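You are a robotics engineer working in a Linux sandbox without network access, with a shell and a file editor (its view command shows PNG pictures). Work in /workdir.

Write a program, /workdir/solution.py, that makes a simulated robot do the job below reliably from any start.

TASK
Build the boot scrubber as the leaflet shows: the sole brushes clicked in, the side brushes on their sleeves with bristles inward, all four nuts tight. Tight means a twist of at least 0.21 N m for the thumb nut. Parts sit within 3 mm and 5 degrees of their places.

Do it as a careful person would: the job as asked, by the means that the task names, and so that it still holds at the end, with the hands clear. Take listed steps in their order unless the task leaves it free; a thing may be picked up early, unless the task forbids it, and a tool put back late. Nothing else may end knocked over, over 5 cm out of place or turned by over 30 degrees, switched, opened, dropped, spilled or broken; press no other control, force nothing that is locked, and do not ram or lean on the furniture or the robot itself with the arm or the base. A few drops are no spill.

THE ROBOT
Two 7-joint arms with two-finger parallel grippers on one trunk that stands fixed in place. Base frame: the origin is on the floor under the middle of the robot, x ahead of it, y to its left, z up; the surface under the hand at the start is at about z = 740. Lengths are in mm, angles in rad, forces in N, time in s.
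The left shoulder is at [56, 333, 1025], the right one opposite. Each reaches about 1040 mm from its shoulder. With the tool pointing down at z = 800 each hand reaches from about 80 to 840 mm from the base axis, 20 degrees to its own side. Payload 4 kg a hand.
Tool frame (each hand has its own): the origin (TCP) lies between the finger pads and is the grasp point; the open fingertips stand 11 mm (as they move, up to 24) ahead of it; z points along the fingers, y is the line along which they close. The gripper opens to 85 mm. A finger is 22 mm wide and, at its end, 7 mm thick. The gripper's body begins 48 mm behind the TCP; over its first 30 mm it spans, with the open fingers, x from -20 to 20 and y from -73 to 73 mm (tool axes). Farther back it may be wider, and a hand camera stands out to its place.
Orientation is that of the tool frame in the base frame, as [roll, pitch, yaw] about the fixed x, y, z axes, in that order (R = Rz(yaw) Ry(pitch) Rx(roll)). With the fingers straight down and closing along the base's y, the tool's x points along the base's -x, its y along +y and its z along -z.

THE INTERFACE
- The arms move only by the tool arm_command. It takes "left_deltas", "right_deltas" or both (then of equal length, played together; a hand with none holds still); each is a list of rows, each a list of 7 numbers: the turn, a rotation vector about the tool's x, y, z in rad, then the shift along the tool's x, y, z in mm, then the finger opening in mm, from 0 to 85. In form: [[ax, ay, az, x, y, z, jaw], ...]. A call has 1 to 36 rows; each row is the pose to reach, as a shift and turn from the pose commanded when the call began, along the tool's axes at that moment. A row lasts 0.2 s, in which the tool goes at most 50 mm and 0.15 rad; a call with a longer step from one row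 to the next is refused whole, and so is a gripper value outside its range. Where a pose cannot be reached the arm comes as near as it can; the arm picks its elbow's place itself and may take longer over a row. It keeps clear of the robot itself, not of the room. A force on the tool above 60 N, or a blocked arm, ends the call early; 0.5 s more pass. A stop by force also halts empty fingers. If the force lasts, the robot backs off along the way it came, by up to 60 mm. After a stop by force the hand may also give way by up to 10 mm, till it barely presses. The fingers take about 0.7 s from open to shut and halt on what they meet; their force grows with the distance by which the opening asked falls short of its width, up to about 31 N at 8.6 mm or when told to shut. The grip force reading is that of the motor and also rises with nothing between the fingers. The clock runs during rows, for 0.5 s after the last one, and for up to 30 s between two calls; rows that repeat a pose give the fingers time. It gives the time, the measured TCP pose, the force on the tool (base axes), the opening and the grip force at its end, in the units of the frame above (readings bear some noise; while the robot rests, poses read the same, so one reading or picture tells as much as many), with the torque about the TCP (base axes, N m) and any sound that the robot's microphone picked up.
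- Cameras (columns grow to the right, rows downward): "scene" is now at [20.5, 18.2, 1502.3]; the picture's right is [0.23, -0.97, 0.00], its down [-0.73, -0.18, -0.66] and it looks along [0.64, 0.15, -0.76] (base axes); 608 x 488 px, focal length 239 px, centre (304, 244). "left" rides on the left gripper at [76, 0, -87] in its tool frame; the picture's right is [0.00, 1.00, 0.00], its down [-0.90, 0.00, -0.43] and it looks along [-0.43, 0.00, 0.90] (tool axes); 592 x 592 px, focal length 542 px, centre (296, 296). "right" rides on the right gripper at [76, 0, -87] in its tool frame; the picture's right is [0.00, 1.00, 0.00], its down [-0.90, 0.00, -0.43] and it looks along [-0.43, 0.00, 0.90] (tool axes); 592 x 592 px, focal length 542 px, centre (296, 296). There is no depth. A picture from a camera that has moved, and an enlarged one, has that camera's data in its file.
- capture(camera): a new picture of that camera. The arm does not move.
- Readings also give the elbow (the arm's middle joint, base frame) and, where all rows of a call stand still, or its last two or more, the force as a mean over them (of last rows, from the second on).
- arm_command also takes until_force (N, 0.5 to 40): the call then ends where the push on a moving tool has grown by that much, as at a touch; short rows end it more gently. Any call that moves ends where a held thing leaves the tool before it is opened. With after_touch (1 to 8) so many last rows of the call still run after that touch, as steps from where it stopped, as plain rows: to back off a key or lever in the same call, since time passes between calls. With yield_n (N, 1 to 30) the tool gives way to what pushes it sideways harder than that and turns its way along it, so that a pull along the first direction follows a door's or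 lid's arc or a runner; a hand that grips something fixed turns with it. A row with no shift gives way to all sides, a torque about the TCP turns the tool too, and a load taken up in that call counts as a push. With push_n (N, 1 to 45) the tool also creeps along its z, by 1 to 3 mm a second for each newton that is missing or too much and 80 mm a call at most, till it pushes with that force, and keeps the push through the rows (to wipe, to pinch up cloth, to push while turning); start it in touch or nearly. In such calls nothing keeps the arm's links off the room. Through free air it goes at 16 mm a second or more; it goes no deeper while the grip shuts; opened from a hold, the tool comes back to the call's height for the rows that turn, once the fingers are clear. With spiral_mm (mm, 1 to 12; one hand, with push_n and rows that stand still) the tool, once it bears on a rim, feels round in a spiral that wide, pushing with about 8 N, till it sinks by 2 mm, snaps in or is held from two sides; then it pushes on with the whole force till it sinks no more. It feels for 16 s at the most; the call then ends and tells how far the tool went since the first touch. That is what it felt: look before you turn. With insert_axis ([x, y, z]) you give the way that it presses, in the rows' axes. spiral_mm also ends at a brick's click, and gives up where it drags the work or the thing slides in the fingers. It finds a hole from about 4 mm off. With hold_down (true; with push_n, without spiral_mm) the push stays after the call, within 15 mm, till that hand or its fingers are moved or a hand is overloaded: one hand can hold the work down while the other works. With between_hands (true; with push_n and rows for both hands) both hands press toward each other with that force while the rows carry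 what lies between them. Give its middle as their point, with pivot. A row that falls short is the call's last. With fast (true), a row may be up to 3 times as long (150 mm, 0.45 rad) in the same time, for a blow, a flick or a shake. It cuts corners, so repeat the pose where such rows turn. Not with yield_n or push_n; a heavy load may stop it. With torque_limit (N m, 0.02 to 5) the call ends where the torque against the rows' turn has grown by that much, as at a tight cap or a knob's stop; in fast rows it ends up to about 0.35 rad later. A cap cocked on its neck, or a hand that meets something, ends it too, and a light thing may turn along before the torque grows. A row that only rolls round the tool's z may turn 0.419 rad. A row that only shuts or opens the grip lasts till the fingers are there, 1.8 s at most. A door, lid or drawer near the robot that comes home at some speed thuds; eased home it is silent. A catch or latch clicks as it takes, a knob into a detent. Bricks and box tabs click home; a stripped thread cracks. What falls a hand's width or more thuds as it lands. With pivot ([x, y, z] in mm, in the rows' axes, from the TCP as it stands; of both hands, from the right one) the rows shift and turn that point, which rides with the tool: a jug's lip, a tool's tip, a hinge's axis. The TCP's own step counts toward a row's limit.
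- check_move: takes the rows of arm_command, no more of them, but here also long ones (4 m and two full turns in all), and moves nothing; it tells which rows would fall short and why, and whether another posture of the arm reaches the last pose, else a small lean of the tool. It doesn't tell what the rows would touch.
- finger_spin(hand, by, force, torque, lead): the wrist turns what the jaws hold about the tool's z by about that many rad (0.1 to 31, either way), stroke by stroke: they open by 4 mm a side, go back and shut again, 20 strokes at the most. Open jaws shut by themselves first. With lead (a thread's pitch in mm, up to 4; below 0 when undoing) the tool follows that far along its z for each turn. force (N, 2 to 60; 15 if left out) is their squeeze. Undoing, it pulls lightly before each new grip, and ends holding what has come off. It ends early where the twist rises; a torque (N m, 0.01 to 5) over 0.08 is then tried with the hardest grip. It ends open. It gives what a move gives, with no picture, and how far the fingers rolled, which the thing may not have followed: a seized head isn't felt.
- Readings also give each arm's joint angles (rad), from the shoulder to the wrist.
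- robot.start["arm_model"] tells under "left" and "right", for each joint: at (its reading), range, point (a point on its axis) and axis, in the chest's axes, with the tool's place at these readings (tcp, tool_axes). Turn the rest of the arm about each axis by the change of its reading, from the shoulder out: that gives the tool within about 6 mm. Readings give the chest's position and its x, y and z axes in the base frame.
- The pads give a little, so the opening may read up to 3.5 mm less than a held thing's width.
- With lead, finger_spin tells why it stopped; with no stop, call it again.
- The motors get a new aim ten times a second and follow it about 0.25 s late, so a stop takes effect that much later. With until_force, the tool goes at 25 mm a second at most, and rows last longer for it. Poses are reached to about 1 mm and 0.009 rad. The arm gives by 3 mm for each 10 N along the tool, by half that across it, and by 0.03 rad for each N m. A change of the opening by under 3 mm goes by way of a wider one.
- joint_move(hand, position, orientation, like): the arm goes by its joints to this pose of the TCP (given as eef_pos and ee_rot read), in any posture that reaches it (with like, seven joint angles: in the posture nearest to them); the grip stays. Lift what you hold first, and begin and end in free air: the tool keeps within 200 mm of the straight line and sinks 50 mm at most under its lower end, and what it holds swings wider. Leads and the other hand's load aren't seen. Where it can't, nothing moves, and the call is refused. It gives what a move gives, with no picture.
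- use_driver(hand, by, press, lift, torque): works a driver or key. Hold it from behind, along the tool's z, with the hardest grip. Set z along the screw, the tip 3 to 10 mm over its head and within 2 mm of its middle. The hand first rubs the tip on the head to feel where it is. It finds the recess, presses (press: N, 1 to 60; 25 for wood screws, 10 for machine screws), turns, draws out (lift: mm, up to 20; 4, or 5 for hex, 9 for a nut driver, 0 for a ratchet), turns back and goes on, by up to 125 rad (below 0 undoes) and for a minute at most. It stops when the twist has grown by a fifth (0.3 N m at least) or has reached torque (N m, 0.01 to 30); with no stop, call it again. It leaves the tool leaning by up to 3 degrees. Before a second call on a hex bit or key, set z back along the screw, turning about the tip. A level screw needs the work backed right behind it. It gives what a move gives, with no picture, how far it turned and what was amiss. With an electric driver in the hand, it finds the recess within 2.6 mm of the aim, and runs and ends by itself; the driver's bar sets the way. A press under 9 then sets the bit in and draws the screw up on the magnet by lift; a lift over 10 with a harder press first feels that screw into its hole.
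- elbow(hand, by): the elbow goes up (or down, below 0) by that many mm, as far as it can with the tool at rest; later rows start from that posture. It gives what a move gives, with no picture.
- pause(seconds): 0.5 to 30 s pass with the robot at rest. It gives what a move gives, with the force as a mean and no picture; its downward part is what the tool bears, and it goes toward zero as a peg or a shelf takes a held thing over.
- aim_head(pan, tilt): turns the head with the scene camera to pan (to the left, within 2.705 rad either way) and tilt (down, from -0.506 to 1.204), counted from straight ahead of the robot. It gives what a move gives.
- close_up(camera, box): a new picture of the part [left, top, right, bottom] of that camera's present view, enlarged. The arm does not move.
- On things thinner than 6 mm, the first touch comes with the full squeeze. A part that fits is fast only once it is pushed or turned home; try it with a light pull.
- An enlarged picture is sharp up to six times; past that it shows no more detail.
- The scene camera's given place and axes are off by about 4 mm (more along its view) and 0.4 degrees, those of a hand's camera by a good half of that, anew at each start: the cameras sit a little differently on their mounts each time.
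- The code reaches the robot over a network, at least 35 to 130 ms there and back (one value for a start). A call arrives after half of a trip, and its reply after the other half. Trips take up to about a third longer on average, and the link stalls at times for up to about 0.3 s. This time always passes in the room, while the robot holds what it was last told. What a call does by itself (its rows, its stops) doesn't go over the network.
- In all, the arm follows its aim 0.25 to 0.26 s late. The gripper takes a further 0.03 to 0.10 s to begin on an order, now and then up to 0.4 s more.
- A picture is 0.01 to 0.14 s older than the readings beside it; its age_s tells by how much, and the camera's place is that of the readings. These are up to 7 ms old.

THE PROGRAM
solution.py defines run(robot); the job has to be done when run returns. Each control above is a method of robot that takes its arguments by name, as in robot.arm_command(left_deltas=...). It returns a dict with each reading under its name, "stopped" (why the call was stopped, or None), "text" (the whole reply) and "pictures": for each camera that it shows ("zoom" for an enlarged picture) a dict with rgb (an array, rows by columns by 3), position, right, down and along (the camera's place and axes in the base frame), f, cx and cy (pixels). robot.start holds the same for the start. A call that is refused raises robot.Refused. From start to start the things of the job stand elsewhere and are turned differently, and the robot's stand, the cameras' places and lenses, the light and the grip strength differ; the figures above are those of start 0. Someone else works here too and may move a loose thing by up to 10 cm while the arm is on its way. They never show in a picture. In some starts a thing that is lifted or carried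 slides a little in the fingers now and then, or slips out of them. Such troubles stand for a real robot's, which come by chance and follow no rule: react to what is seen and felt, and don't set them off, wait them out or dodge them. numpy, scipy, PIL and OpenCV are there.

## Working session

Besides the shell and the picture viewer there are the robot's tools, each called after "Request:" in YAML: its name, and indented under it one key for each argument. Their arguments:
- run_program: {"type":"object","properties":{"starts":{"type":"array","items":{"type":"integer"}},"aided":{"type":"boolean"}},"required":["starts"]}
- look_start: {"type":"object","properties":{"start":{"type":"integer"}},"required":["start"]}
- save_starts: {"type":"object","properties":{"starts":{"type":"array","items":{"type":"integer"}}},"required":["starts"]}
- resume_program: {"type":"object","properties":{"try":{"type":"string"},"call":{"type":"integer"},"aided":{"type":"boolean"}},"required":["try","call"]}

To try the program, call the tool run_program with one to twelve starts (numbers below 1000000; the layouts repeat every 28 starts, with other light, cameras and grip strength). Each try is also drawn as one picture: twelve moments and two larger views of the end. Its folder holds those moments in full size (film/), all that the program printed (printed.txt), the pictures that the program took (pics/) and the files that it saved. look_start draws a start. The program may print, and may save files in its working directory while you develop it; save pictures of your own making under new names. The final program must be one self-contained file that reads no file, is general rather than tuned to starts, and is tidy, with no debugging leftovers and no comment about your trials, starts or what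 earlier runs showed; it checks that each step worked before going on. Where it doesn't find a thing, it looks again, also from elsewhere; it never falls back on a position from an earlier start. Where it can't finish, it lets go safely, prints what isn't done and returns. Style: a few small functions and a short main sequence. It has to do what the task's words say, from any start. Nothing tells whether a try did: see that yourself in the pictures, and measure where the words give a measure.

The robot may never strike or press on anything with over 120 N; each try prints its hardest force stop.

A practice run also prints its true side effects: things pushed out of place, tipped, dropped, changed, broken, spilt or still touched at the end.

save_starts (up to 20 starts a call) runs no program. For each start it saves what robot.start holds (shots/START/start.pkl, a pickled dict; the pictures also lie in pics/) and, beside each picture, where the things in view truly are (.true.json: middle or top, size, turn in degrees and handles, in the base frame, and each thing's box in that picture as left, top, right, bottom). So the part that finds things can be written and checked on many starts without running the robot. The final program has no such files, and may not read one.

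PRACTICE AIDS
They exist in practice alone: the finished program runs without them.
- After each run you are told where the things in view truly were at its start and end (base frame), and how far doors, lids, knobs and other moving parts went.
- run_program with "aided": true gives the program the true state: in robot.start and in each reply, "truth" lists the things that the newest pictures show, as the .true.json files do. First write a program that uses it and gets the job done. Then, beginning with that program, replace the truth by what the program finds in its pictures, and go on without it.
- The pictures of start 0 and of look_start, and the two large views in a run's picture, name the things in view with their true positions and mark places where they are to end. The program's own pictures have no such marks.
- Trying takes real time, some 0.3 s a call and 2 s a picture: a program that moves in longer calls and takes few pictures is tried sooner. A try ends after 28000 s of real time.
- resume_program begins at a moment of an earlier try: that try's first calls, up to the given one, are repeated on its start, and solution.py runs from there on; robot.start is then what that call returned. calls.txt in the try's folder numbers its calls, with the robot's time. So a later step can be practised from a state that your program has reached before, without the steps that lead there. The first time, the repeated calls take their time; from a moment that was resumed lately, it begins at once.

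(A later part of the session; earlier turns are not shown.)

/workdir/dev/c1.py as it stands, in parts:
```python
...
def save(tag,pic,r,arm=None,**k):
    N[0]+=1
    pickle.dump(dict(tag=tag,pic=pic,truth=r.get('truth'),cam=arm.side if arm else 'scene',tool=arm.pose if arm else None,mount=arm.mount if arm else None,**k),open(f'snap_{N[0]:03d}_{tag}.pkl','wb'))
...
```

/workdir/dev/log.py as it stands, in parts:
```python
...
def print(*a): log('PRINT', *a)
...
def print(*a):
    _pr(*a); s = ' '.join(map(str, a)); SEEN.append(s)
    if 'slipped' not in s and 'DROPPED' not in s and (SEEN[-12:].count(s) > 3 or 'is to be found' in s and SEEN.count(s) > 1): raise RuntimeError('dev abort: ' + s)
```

```bash
cd /workdir; for s in 56 57 62 69; do echo "== $s"; grep -h TORQUE runs/023_start$s/log.txt | cut -c1-170 | sed 's/ *TORQUE//' ; done | cut -c1-150 | head -170
```

```text
== 56
  712.2 final 2.0
  717.7 spin {'by': -0.35, 'torque': 1.0, 'force': 60} (22.0, [436.0, -23.0, 851.0], [-88.0])  ['fingers rolled: -0.349', 'strokes: 1']
  733.1 shut T -0.016+-0.020 h-113.54 w29.5 f28.6  20.0
  746.9 turn 0 T 0.023+-0.031 h-115.03 w29.5 f28.0  19.0
  760.6 turn 1 T 0.025+-0.023 h-116.69 w29.5 f29.3  18.0
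  774.4 turn 2 T -0.004+-0.025 h-118.29 w29.5 f28.9  18.0
  788.1 turn 3 T -0.032+-0.022 h-119.90 w29.5 f28.4  18.0
  801.9 turn 4 T -0.029+-0.020 h-121.50 w28.8 f28.8  18.0
  815.6 turn 5 T -0.006+-0.025 h-123.05 w28.8 f28.7  18.0
  829.4 turn 6 T -0.004+-0.033 h-124.59 w28.8 f28.7  16.0
  843.1 turn 7 T -0.012+-0.044 h-126.31 w28.3 f28.5  15.0
  856.9 turn 8 T 0.037+-0.025 h-127.98 w28.3 f28.7  13.0
  870.6 turn 9 T -0.004+-0.067 h-129.52 w28.3 f28.9  12.0
  884.4 turn 10 T 0.034+-0.039 h-131.01 w28.3 f28.9  11.0
  898.1 turn 11 T 0.038+-0.085 h-132.50 w28.3 f28.8  10.0
  911.9 turn 12 T 0.036+-0.059 h-133.93 w28.3 f29.0  8.0
  925.6 turn 13 T 0.040+-0.050 h-135.71 w28.3 f28.7  7.0
  939.4 turn 14 T 0.073+-0.077 h-137.20 w28.3 f28.8  5.0
  953.2 turn 15 T 0.048+-0.050 h-138.80 w28.3 f28.7  4.0
  966.9 turn 16 T 0.160+-0.074 h-140.47 w28.6 f28.8  2.0
  980.7 turn 17 T 0.138+-0.047 h-142.01 w28.6 f29.4  1.0
  994.4 turn 18 T 0.103+-0.114 h-143.50 w28.6 f28.6  0.0
 1008.2 turn 19 T 0.155+-0.127 h-145.34 w28.6 f29.2  -2.0
 1021.9 turn 20 T 0.173+-0.107 h-146.54 w28.6 f29.0  -3.0
 1035.7 turn 21 T 0.160+-0.127 h-148.20 w28.6 f28.2  -4.0
 1036.8 open -4.0
 1048.3 spin {'by': 5, 'lead': 1.25, 'torque': 0.3} (-2.0, [436.0, -23.0, 851.0], [-88.0])  ['fingers rolled: 0.017', 'strokes: 2', 'stopped: the twis
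 1063.5 spin {'by': 5, 'lead': 1.25, 'torque': 0.3} (-3.0, [436.0, -23.0, 851.0], [-88.0])  ['fingers rolled: 1.239', 'strokes: 3', 'stopped: the twis
 1084.8 spin {'by': 5, 'lead': 1.25, 'torque': 1.0} (-4.0, [436.0, -22.0, 851.0], [-88.0])  ['fingers rolled: 4.992', 'strokes: 3']
 1116.7 spin {'by': 5, 'lead': 1.25, 'torque': 1.0} (-5.0, [436.0, -23.0, 851.0], [-88.0])  ['fingers rolled: 4.992', 'strokes: 3']
 1157.6 spin {'by': 5, 'lead': 1.25, 'torque': 1.0} (-6.0, [436.0, -23.0, 851.0], [-88.0])  ['fingers rolled: 4.992', 'strokes: 5']
== 57
  810.7 final -89.0
  816.2 spin {'by': -0.35, 'torque': 1.0, 'force': 60} (-69.0, [517.0, -193.0, 851.0], [-92.0])  ['fingers rolled: -0.349', 'strokes: 1']
  831.6 shut T -0.019+-0.020 h-139.09 w28.9 f20.6  20.0
  845.3 turn 0 T -0.005+-0.027 h-140.52 w28.9 f20.9  20.0
  858.9 turn 1 T -0.008+-0.035 h-142.30 w28.6 f20.9  18.0
  872.6 turn 2 T 0.020+-0.021 h-143.50 w28.6 f20.8  17.0
  886.3 turn 3 T 0.011+-0.046 h-145.39 w28.6 f21.3  15.0
  900.0 turn 4 T 0.026+-0.036 h-146.88 w28.6 f20.5  14.0
  913.6 turn 5 T 0.030+-0.033 h-148.43 w28.6 f20.8  12.0
  927.3 turn 6 T 0.044+-0.034 h-149.81 w28.6 f21.5  11.0
  941.0 turn 7 T 0.080+-0.048 h-151.70 w28.6 f20.0  9.0
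  954.7 turn 8 T 0.043+-0.089 h-153.07 w28.6 f20.6  8.0
  968.4 turn 9 T 0.033+-0.082 h-154.79 w28.6 f20.3  7.0
  982.0 turn 10 T 0.018+-0.117 h-156.28 w28.6 f21.0  5.0
  995.7 turn 11 T 0.068+-0.111 h-158.00 w28.5 f21.1  4.0
 1009.4 turn 12 T 0.080+-0.137 h-159.43 w28.9 f21.3  3.0
 1023.0 turn 13 T 0.111+-0.116 h-161.09 w28.9 f20.5  1.0
 1036.7 turn 14 T 0.136+-0.138 h-162.58 w28.9 f20.5  0.0
 1051.2 turn 15 T 0.150+-0.071 h-164.42 w28.9 f20.7  -1.0
 1065.0 turn 16 T 0.156+-0.094 h-165.79 w28.9 f20.8  -1.0
 1078.7 turn 17 T 0.165+-0.066 h-167.28 w28.8 f20.9  -2.0
 1092.4 turn 18 T 0.120+-0.061 h-169.11 w28.8 f20.8  -2.0
 1106.1 turn 19 T 0.117+-0.081 h-170.72 w28.8 f20.9  -3.0
 1120.5 turn 20 T 0.146+-0.087 h-172.21 w29.4 f21.0  -3.0
 1134.2 turn 21 T 0.110+-0.076 h-173.93 w29.4 f20.9  -3.0
 1135.2 open -3.0
 1150.6 spin {'by': 5, 'lead': 1.25, 'torque': 0.3} (-92.0, [516.0, -193.0, 851.0], [-92.0])  ['fingers rolled: 1.065', 'strokes: 3', 'stopped: the tw
 1161.8 spin {'by': 5, 'lead': 1.25, 'torque': 0.3} (-92.0, [516.0, -193.0, 851.0], [-92.0])  ['fingers rolled: 0.017', 'strokes: 2', 'stopped: the tw
 1183.1 spin {'by': 5, 'lead': 1.25, 'torque': 1.0} (-93.0, [516.0, -193.0, 851.0], [-92.0])  ['fingers rolled: 4.992', 'strokes: 3']
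 1213.2 spin {'by': 5, 'lead': 1.25, 'torque': 1.0} (-93.0, [516.0, -193.0, 851.0], [-92.0])  ['fingers rolled: 4.992', 'strokes: 3']
 1244.6 spin {'by': 5, 'lead': 1.25, 'torque': 1.0} (-93.0, [516.0, -193.0, 851.0], [-92.0])  ['fingers rolled: 4.992', 'strokes: 4']
== 62
  776.9 final -96.0
  782.5 spin {'by': -0.35, 'torque': 1.0, 'force': 60} (-83.0, [455.0, 52.0, 851.0], [-9.0])  ['fingers rolled: -0.349', 'strokes: 1']
  788.2 spin {'by': -0.35, 'torque': 1.0, 'force': 60} (-63.0, [455.0, 52.0, 851.0], [-9.0])  ['fingers rolled: -0.349', 'strokes: 1']
  805.9 shut T 0.027+-0.016 h176.22 w28.0 f37.9  20.0
  819.8 turn 0 T 0.033+-0.022 h174.50 w28.0 f37.7  18.0
  833.9 turn 1 T 0.042+-0.018 h173.01 w28.0 f37.7  17.0
  848.0 turn 2 T 0.040+-0.025 h171.41 w28.0 f37.4  15.0
  862.1 turn 3 T 0.036+-0.032 h169.69 w28.0 f37.4  14.0
  876.1 turn 4 T 0.056+-0.015 h168.02 w28.0 f37.2  12.0
  890.1 turn 5 T 0.048+-0.041 h166.36 w28.0 f38.0  10.0
  904.2 turn 6 T 0.025+-0.065 h164.93 w28.0 f37.4  9.0
  918.3 turn 7 T 0.066+-0.044 h163.27 w28.0 f37.3  7.0
  932.2 turn 8 T -0.011+-0.051 h161.49 w28.0 f37.8  6.0
  946.2 turn 9 T 0.055+-0.103 h160.00 w28.0 f38.0  4.0
  960.2 turn 10 T 0.062+-0.102 h158.57 w28.0 f37.8  3.0
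  975.0 turn 11 T 0.109+-0.110 h156.80 w28.0 f37.8  1.0
  989.0 turn 12 T 0.113+-0.086 h155.42 w28.0 f37.7  0.0
 1003.0 turn 13 T 0.132+-0.131 h153.59 w28.7 f37.9  -1.0
 1017.0 turn 14 T 0.150+-0.130 h152.33 w28.7 f37.7  -3.0
 1031.0 turn 15 T 0.137+-0.147 h150.38 w28.7 f38.0  -4.0
 1044.9 turn 16 T 0.168+-0.130 h149.17 w28.7 f38.2  -5.0
 1058.9 turn 17 T 0.132+-0.141 h147.28 w28.7 f38.0  -7.0
 1073.7 turn 18 T 0.155+-0.093 h145.91 w28.7 f37.9  -8.0
 1087.6 turn 19 T 0.257+-0.118 h144.30 w28.7 f37.7  -10.0
 1101.6 turn 20 T 0.203+-0.144 h142.70 w28.7 f38.0  -11.0
 1115.7 turn 21 T 0.235+-0.163 h141.10 w28.7 f38.0  -12.0
 1116.9 open -12.0
 1131.5 spin {'by': 5, 'lead': 1.25, 'torque': 0.3} (-109.0, [455.0, 52.0, 851.0], [-9.0])  ['fingers rolled: 1.222', 'strokes: 3', 'stopped: the twis
 1143.1 spin {'by': 5, 'lead': 1.25, 'torque': 0.3} (-109.0, [455.0, 52.0, 851.0], [-9.0])  ['fingers rolled: 0.017', 'strokes: 2', 'stopped: the twis
 1180.6 spin {'by': 5, 'lead': 1.25, 'torque': 1.0} (-110.0, [455.0, 52.0, 851.0], [-9.0])  ['fingers rolled: 2.496', 'strokes: 5', 'stopped: it turns
 1222.7 spin {'by': 5, 'lead': 1.25, 'torque': 1.0} (-111.0, [455.0, 52.0, 851.0], [-9.0])  ['fingers rolled: 3.665', 'strokes: 5', 'stopped: it turns
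 1257.3 spin {'by': 5, 'lead': 1.25, 'torque': 1.0} (-112.0, [455.0, 52.0, 851.0], [-9.0])  ['fingers rolled: 4.992', 'strokes: 3']
== 69
  724.7 final -72.0
  730.3 spin {'by': -0.35, 'torque': 1.0, 'force': 60} (-52.0, [417.0, -37.0, 851.0], [-92.0])  ['fingers rolled: -0.349', 'strokes: 1']
  745.2 shut T -0.019+-0.026 h-117.43 w29.2 f34.6  21.0
  758.7 turn 0 T -0.036+-0.020 h-118.92 w28.7 f35.1  22.0
  772.2 turn 1 T -0.007+-0.033 h-120.58 w28.7 f34.6  22.0
  785.8 turn 2 T -0.007+-0.026 h-122.07 w28.7 f35.1  20.0
  799.3 turn 3 T 0.008+-0.038 h-123.68 w28.7 f34.5  19.0
  812.9 turn 4 T -0.017+-0.022 h-125.17 w28.7 f34.2  18.0
  826.4 turn 5 T 0.007+-0.026 h-126.71 w28.7 f34.4  16.0
  839.9 turn 6 T 0.005+-0.020 h-128.20 w28.2 f35.0  15.0
  853.5 turn 7 T 0.033+-0.034 h-129.87 w28.2 f34.6  13.0
  867.0 turn 8 T 0.048+-0.024 h-131.59 w28.2 f34.8  12.0
  880.5 turn 9 T 0.034+-0.037 h-133.07 w28.2 f34.9  10.0
  894.0 turn 10 T 0.026+-0.047 h-134.74 w28.2 f35.2  9.0
  907.6 turn 11 T -0.039+-0.079 h-136.40 w28.2 f35.1  7.0
  921.1 turn 12 T 0.024+-0.129 h-137.89 w28.2 f34.9  6.0
  934.7 turn 13 T 0.070+-0.100 h-139.66 w28.2 f34.8  5.0
  948.2 turn 14 T 0.068+-0.127 h-141.10 w28.2 f35.1  3.0
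  961.7 turn 15 T 0.025+-0.095 h-142.70 w28.2 f34.9  2.0
  975.3 turn 16 T 0.059+-0.096 h-144.19 w28.2 f34.4  1.0
  988.8 turn 17 T 0.109+-0.129 h-145.79 w28.8 f34.9  -1.0
 1002.4 turn 18 T 0.142+-0.140 h-147.63 w28.8 f35.0  -2.0
 1015.9 turn 19 T 0.145+-0.118 h-149.00 w28.8 f34.8  -4.0
 1029.4 turn 20 T 0.062+-0.052 h-150.72 w28.8 f34.9  -5.0
 1043.0 turn 21 T 0.232+-0.108 h-152.10 w28.8 f35.1  -6.0
 1044.0 open -6.0
 1068.7 spin {'by': 5, 'lead': 1.25, 'torque': 0.3} (-80.0, [417.0, -37.0, 851.0], [-92.0])  ['fingers rolled: 1.676', 'strokes: 4', 'stopped: the twi
 1080.2 spin {'by': 5, 'lead': 1.25, 'torque': 0.3} (-81.0, [417.0, -37.0, 851.0], [-92.0])  ['fingers rolled: 0.0', 'strokes: 2', 'stopped: the twist
 1119.0 spin {'by': 5, 'lead': 1.25, 'torque': 1.0} (-82.0, [417.0, -37.0, 851.0], [-92.0])  ['fingers rolled: 2.688', 'strokes: 5', 'stopped: it turn
 1152.6 spin {'by': 5, 'lead': 1.25, 'torque': 1.0} (-84.0, [417.0, -37.0, 851.0], [-92.0])  ['fingers rolled: 4.992', 'strokes: 3']
 1192.8 spin {'by': 5, 'lead': 1.25, 'torque': 1.0} (-85.0, [417.0, -37.0, 851.0], [-92.0])  ['fingers rolled: 3.665', 'strokes: 5', 'stopped: it turn
```

```bash
cd /workdir; for s in $(seq 100 111); do echo "== $s $(grep -h -m1 -o 'f[0-9.]* ' runs/025_start$s/log.txt | head -1)"; grep -h TORQUE runs/025_start$s/log.txt | cut -c1-100 | sed 's/ *TORQUE//' ; done
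```

```text
== 100 
 1156.3 [-149.0, -155.0, -159.0, -159.0] 
 1416.2 [-95.0, -101.0, -103.0, -105.0] 
 1682.7 [-86.0, -89.0, -93.0, -94.0] 
 1924.3 [79.0, 77.0, 77.0, 76.0] 
== 101 
 1676.4 [-17.0, -23.0, -24.0, -27.0] heard: thud
 1947.0 [-55.0, -60.0, -63.0, -65.0] heard: thud
 2236.9 [-40.0, -43.0, -45.0, -47.0] 
 2495.2 [120.0, 111.0, 109.0, 108.0] 
== 102 
 1270.4 [-30.0, -32.0, -33.0, -35.0] 
 1530.2 [139.0, 137.0, 136.0, 134.0] 
 1810.7 [-84.0, -87.0, -89.0, -90.0] 
 2086.1 [50.0, 47.0, 45.0, 43.0] 
== 103 
 1444.1 [-5.0, -11.0, -12.0, -13.0] 
 1702.4 [172.0, 160.0, 159.0, 157.0] 
 1970.9 [153.0, 147.0, 146.0, 144.0] 
 2224.7 [111.0, 101.0, 98.0, 97.0] 
== 104 
 1162.8 [27.0, 25.0, 22.0, 19.0] 
 1423.9 [10.0, 8.0, 1.0, 1.0] 
 1672.0 [21.0, 13.0, 13.0, 12.0] 
 1938.0 [168.0, 160.0, 157.0, 156.0] 
== 105 
 1413.3 [-103.0, -109.0, -111.0, -112.0] 
 1683.8 [-18.0, -22.0, -24.0, -26.0] 
 1971.3 [-110.0, -116.0, -118.0, -120.0] 
 2243.7 [15.0, 10.0, 7.0, 5.0] 
== 106 
 1517.9 [148.0, 139.0, 138.0, 137.0] 
 1786.0 [-180.0, 179.0, 177.0, 175.0] 
 2046.0 [-105.0, -115.0, -119.0, -120.0] 
 2291.2 [-75.0, -76.0, -77.0, -77.0] 
== 107 
 1099.9 [58.0, 52.0, 50.0, 48.0] 
 1373.0 [16.0, 13.0, 11.0, 9.0] 
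 1656.2 [10.0, 5.0, 3.0, 1.0] 
 1927.9 [-73.0, -78.0, -81.0, -83.0] 
== 108 
 1557.0 [-25.0, -26.0, -28.0, -29.0] heard: thud
 1842.9 [165.0, 163.0, 162.0, 160.0] heard: thud
 2139.2 [156.0, 155.0, 154.0, 153.0] 
 2418.9 [31.0, 29.0, 27.0, 26.0] 
== 109 
 1346.4 [-73.0, -80.0, -84.0, -84.0] 
 1609.9 [28.0, 26.0, 22.0, 22.0] 
 1850.3 [34.0, 27.0, 27.0, 26.0] 
 2112.9 [22.0, 16.0, 14.0, 12.0] 
== 110 
 1643.0 [-9.0, -11.0, -12.0, -14.0] 
 1960.8 [159.0, 158.0, 156.0, 155.0] 
 2226.8 [102.0, 100.0, 98.0, 96.0] 
 2498.8 [-145.0, -148.0, -151.0, -152.0] 
== 111 
 1204.1 [-12.0, -19.0, -21.0, -23.0] 
 1486.5 [94.0, 89.0, 87.0, 86.0] 
 1764.0 [166.0, 164.0, 162.0, 160.0] 
 2039.4 [18.0, 16.0, 14.0, 12.0] 
```

```bash
cd /workdir; python3 - <<'E'
from PIL import Image, ImageDraw
for g in range(3):
    im=Image.new('RGB',(1800,1000),'white')
    for k in range(4):
        s=344+g*4+k
        t=Image.open(f'runs/032_start{s}/film.png').convert('RGB').crop((130,690,530,910)).resize((900,495),Image.LANCZOS)
        ImageDraw.Draw(t).text((4,4),str(s),fill='red'); im.paste(t,(k%2*900,k//2*500))
    im.save(f'pics/end032_{g}.png')
E
```

```text
(no output)
```

View /workdir/pics/end032_0.png

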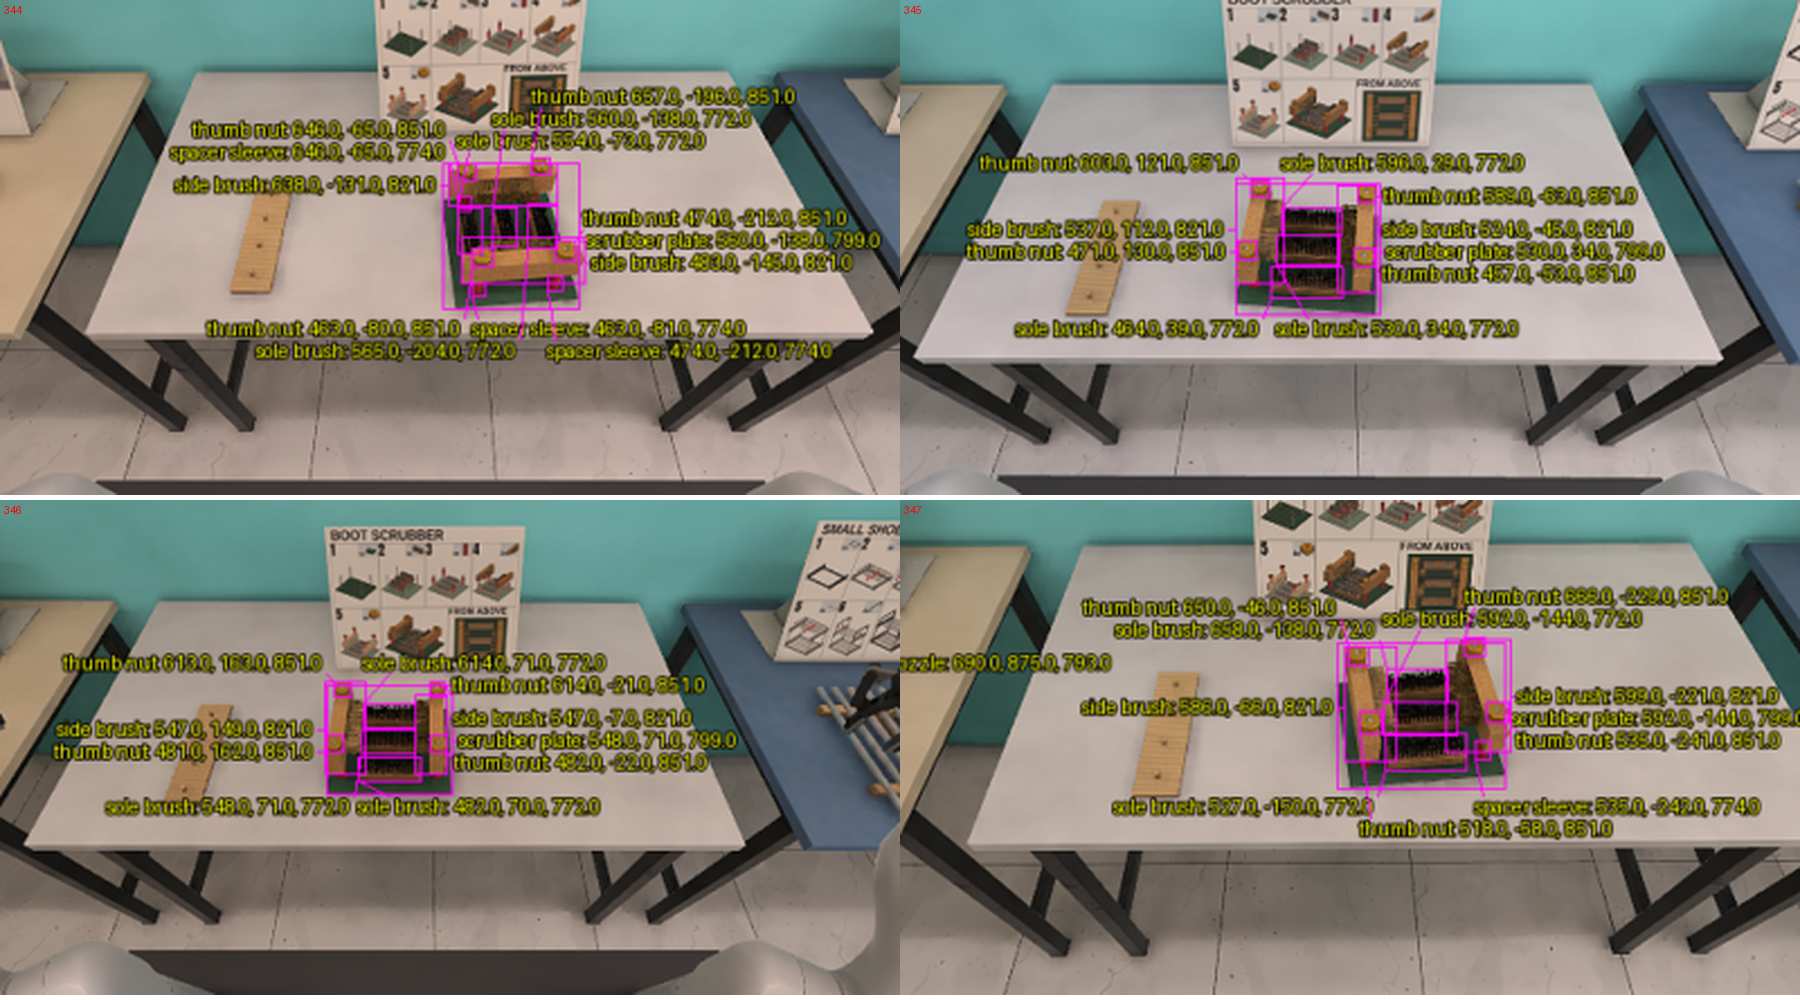

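View /workdir/pics/end032_1.png

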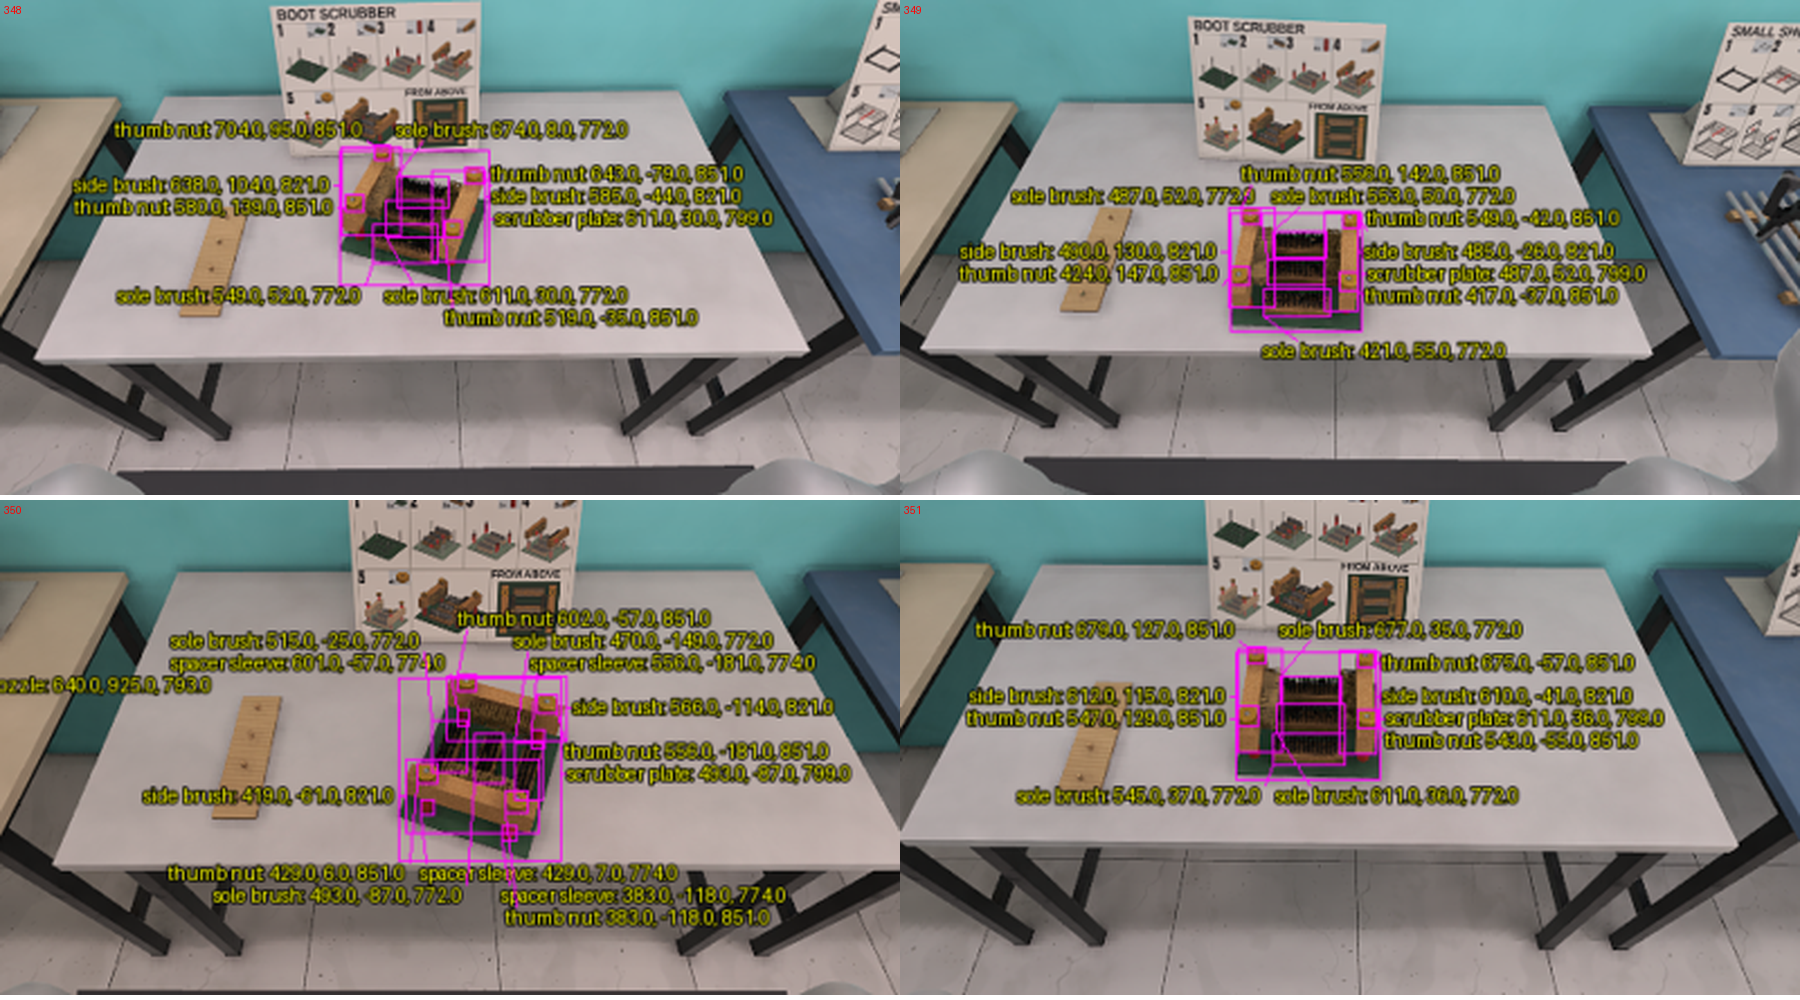

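View /workdir/pics/end032_2.png

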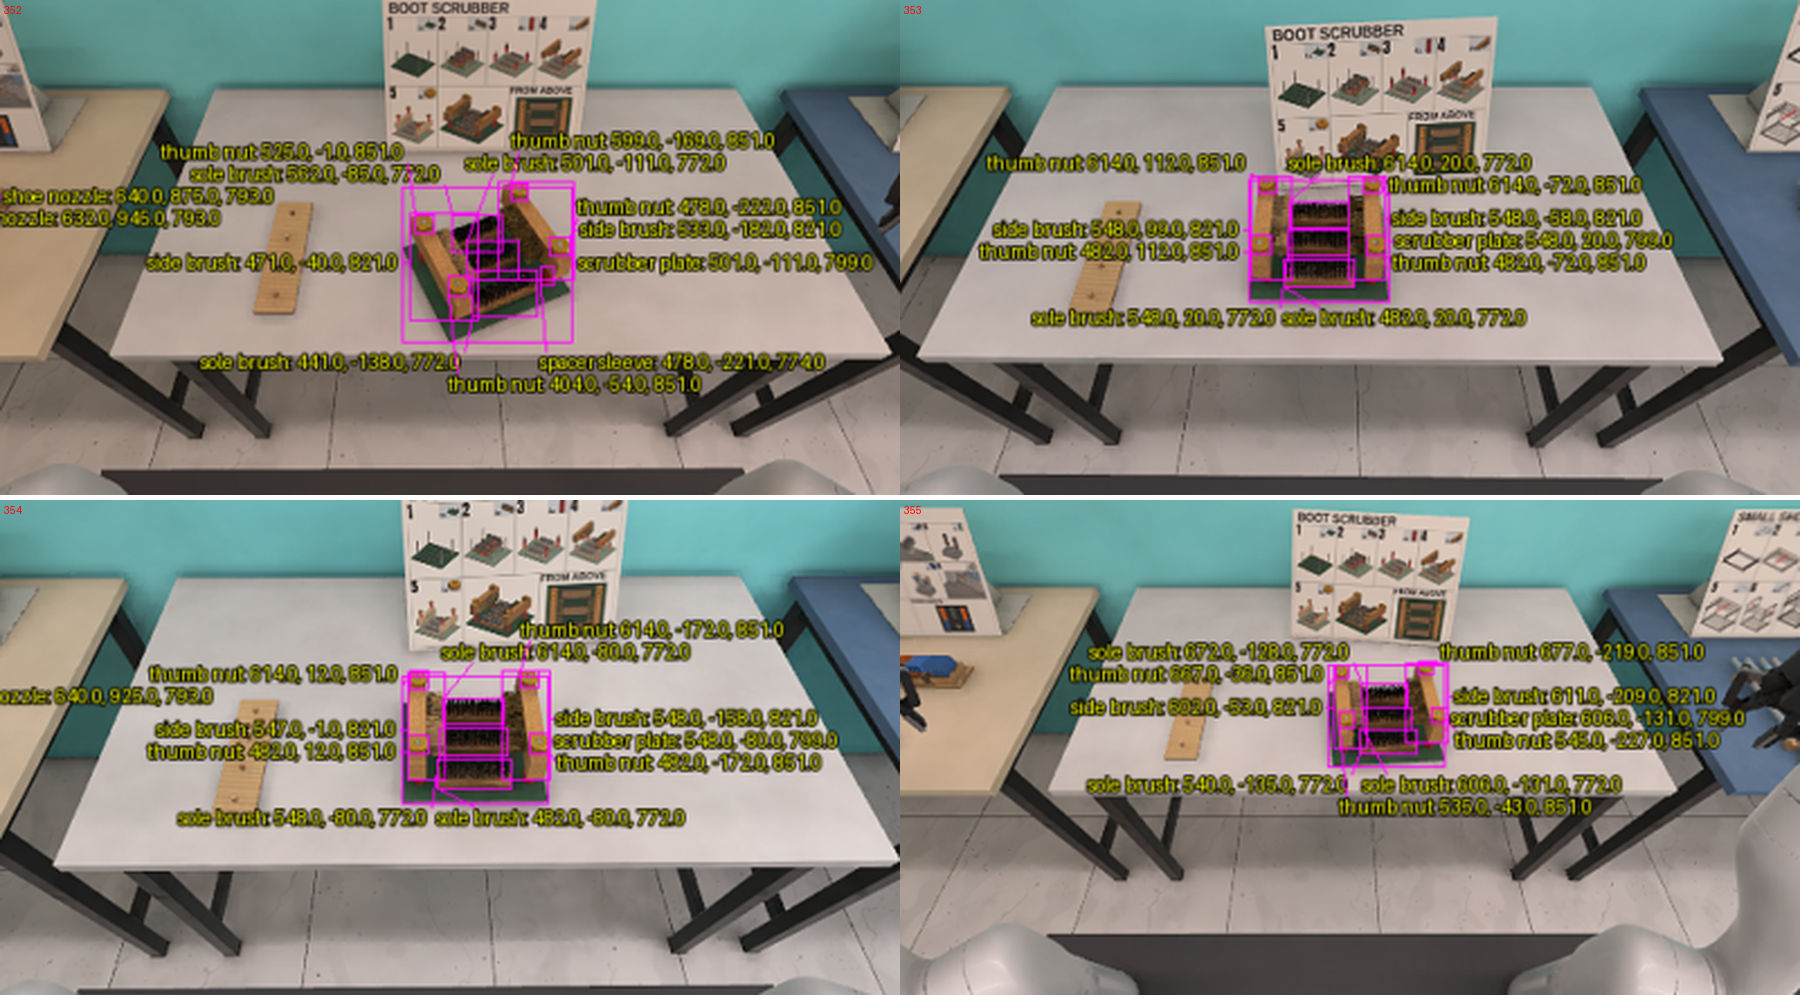

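```bash
cd /workdir; cat > dev/end032.py <<'E'
import numpy as np
# plate, sides, soles, nuts (x, y as labelled; heights all read 821, 772, 851)
D={
344:((560,-138),[(638,-131),(483,-145)],[(560,-138),(554,-73),(565,-204)],[(657,-196),(646,-65),(474,-212),(463,-80)]),
345:((530,34),[(537,112),(524,-45)],[(596,29),(464,39),(530,34)],[(603,121),(589,-63),(471,130),(457,-53)]),
346:((548,71),[(547,149),(547,-7)],[(614,71),(548,71),(482,70)],[(613,163),(614,-21),(481,162),(482,-22)]),
347:((592,-144),[(586,-66),(599,-221)],[(658,-138),(592,-144),(527,-150)],[(650,-46),(666,-229),(535,-241),(518,-58)]),
348:((611,30),[(638,104),(585,-44)],[(674,8),(549,52),(611,30)],[(704,95),(643,-79),(580,139),(519,-35)]),
349:((487,52),[(490,130),(485,-26)],[(487,52),(553,50),(421,55)],[(556,142),(549,-42),(424,147),(417,-37)]),
350:((493,-87),[(566,-114),(419,-61)],[(515,-25),(470,-149),(493,-87)],[(602,-57),(556,-181),(429,6),(383,-118)]),
351:((611,36),[(612,115),(610,-41)],[(677,35),(545,37),(611,36)],[(679,127),(675,-57),(547,129),(543,-55)]),
352:((501,-111),[(533,-182),(471,-40)],[(562,-85),(501,-111),(441,-138)],[(599,-169),(525,-1),(478,-222),(404,-54)]),
353:((548,20),[(548,98),(548,-58)],[(614,20),(548,20),(482,20)],[(614,112),(614,-72),(482,112),(482,-72)]),
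354:((548,-80),[(547,-1),(548,-158)],[(614,-80),(548,-80),(482,-80)],[(614,-172),(614,12),(482,12),(482,-172)]),
355:((606,-131),[(602,-53),(611,-209)],[(672,-128),(540,-135),(606,-131)],[(667,-36),(677,-219),(545,-227),(535,-43)]),
}
posts=[(x,y) for x in(-92,92) for y in(-66,66)]
for s,(p,sd,so,nu) in D.items():
    def e(ts,pl,a):
        R=np.array([[np.cos(a),-np.sin(a)],[np.sin(a),np.cos(a)]])
        return max(min(np.linalg.norm((np.array(t)-p)@R-q) for q in pl) for t in ts)
    a=min(np.radians(np.arange(0,180,.1)),key=lambda a:e(nu,posts,a))
    print(s,'soles %.1f sides %.1f nuts %.1f'%(e(so,[(0,y) for y in(-66,0,66)],a),e(sd,[(-78,0),(78,0)],a),e(nu,posts,a)))
E
python3 dev/end032.py; cmp solution.py runs/032_start355/solution.py && echo "solution.py = tested file"; grep -n -i -E "open\(|pickle|truth|DEV|start [0-9]" solution.py
```

```text
344 soles 0.9 sides 0.9 nuts 0.6
345 soles 0.2 sides 1.3 nuts 0.6
346 soles 0.7 sides 1.4 nuts 0.8
347 soles 0.7 sides 1.1 nuts 0.7
348 soles 0.8 sides 1.2 nuts 0.8
349 soles 0.5 sides 1.0 nuts 0.8
350 soles 0.6 sides 1.0 nuts 1.1
351 soles 0.3 sides 1.1 nuts 0.4
352 soles 0.8 sides 1.3 nuts 0.9
353 soles 0.0 sides 0.0 nuts 0.0
354 soles 0.0 sides 1.4 nuts 0.0
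355 soles 0.6 sides 0.8 nuts 0.6
solution.py = tested file
```

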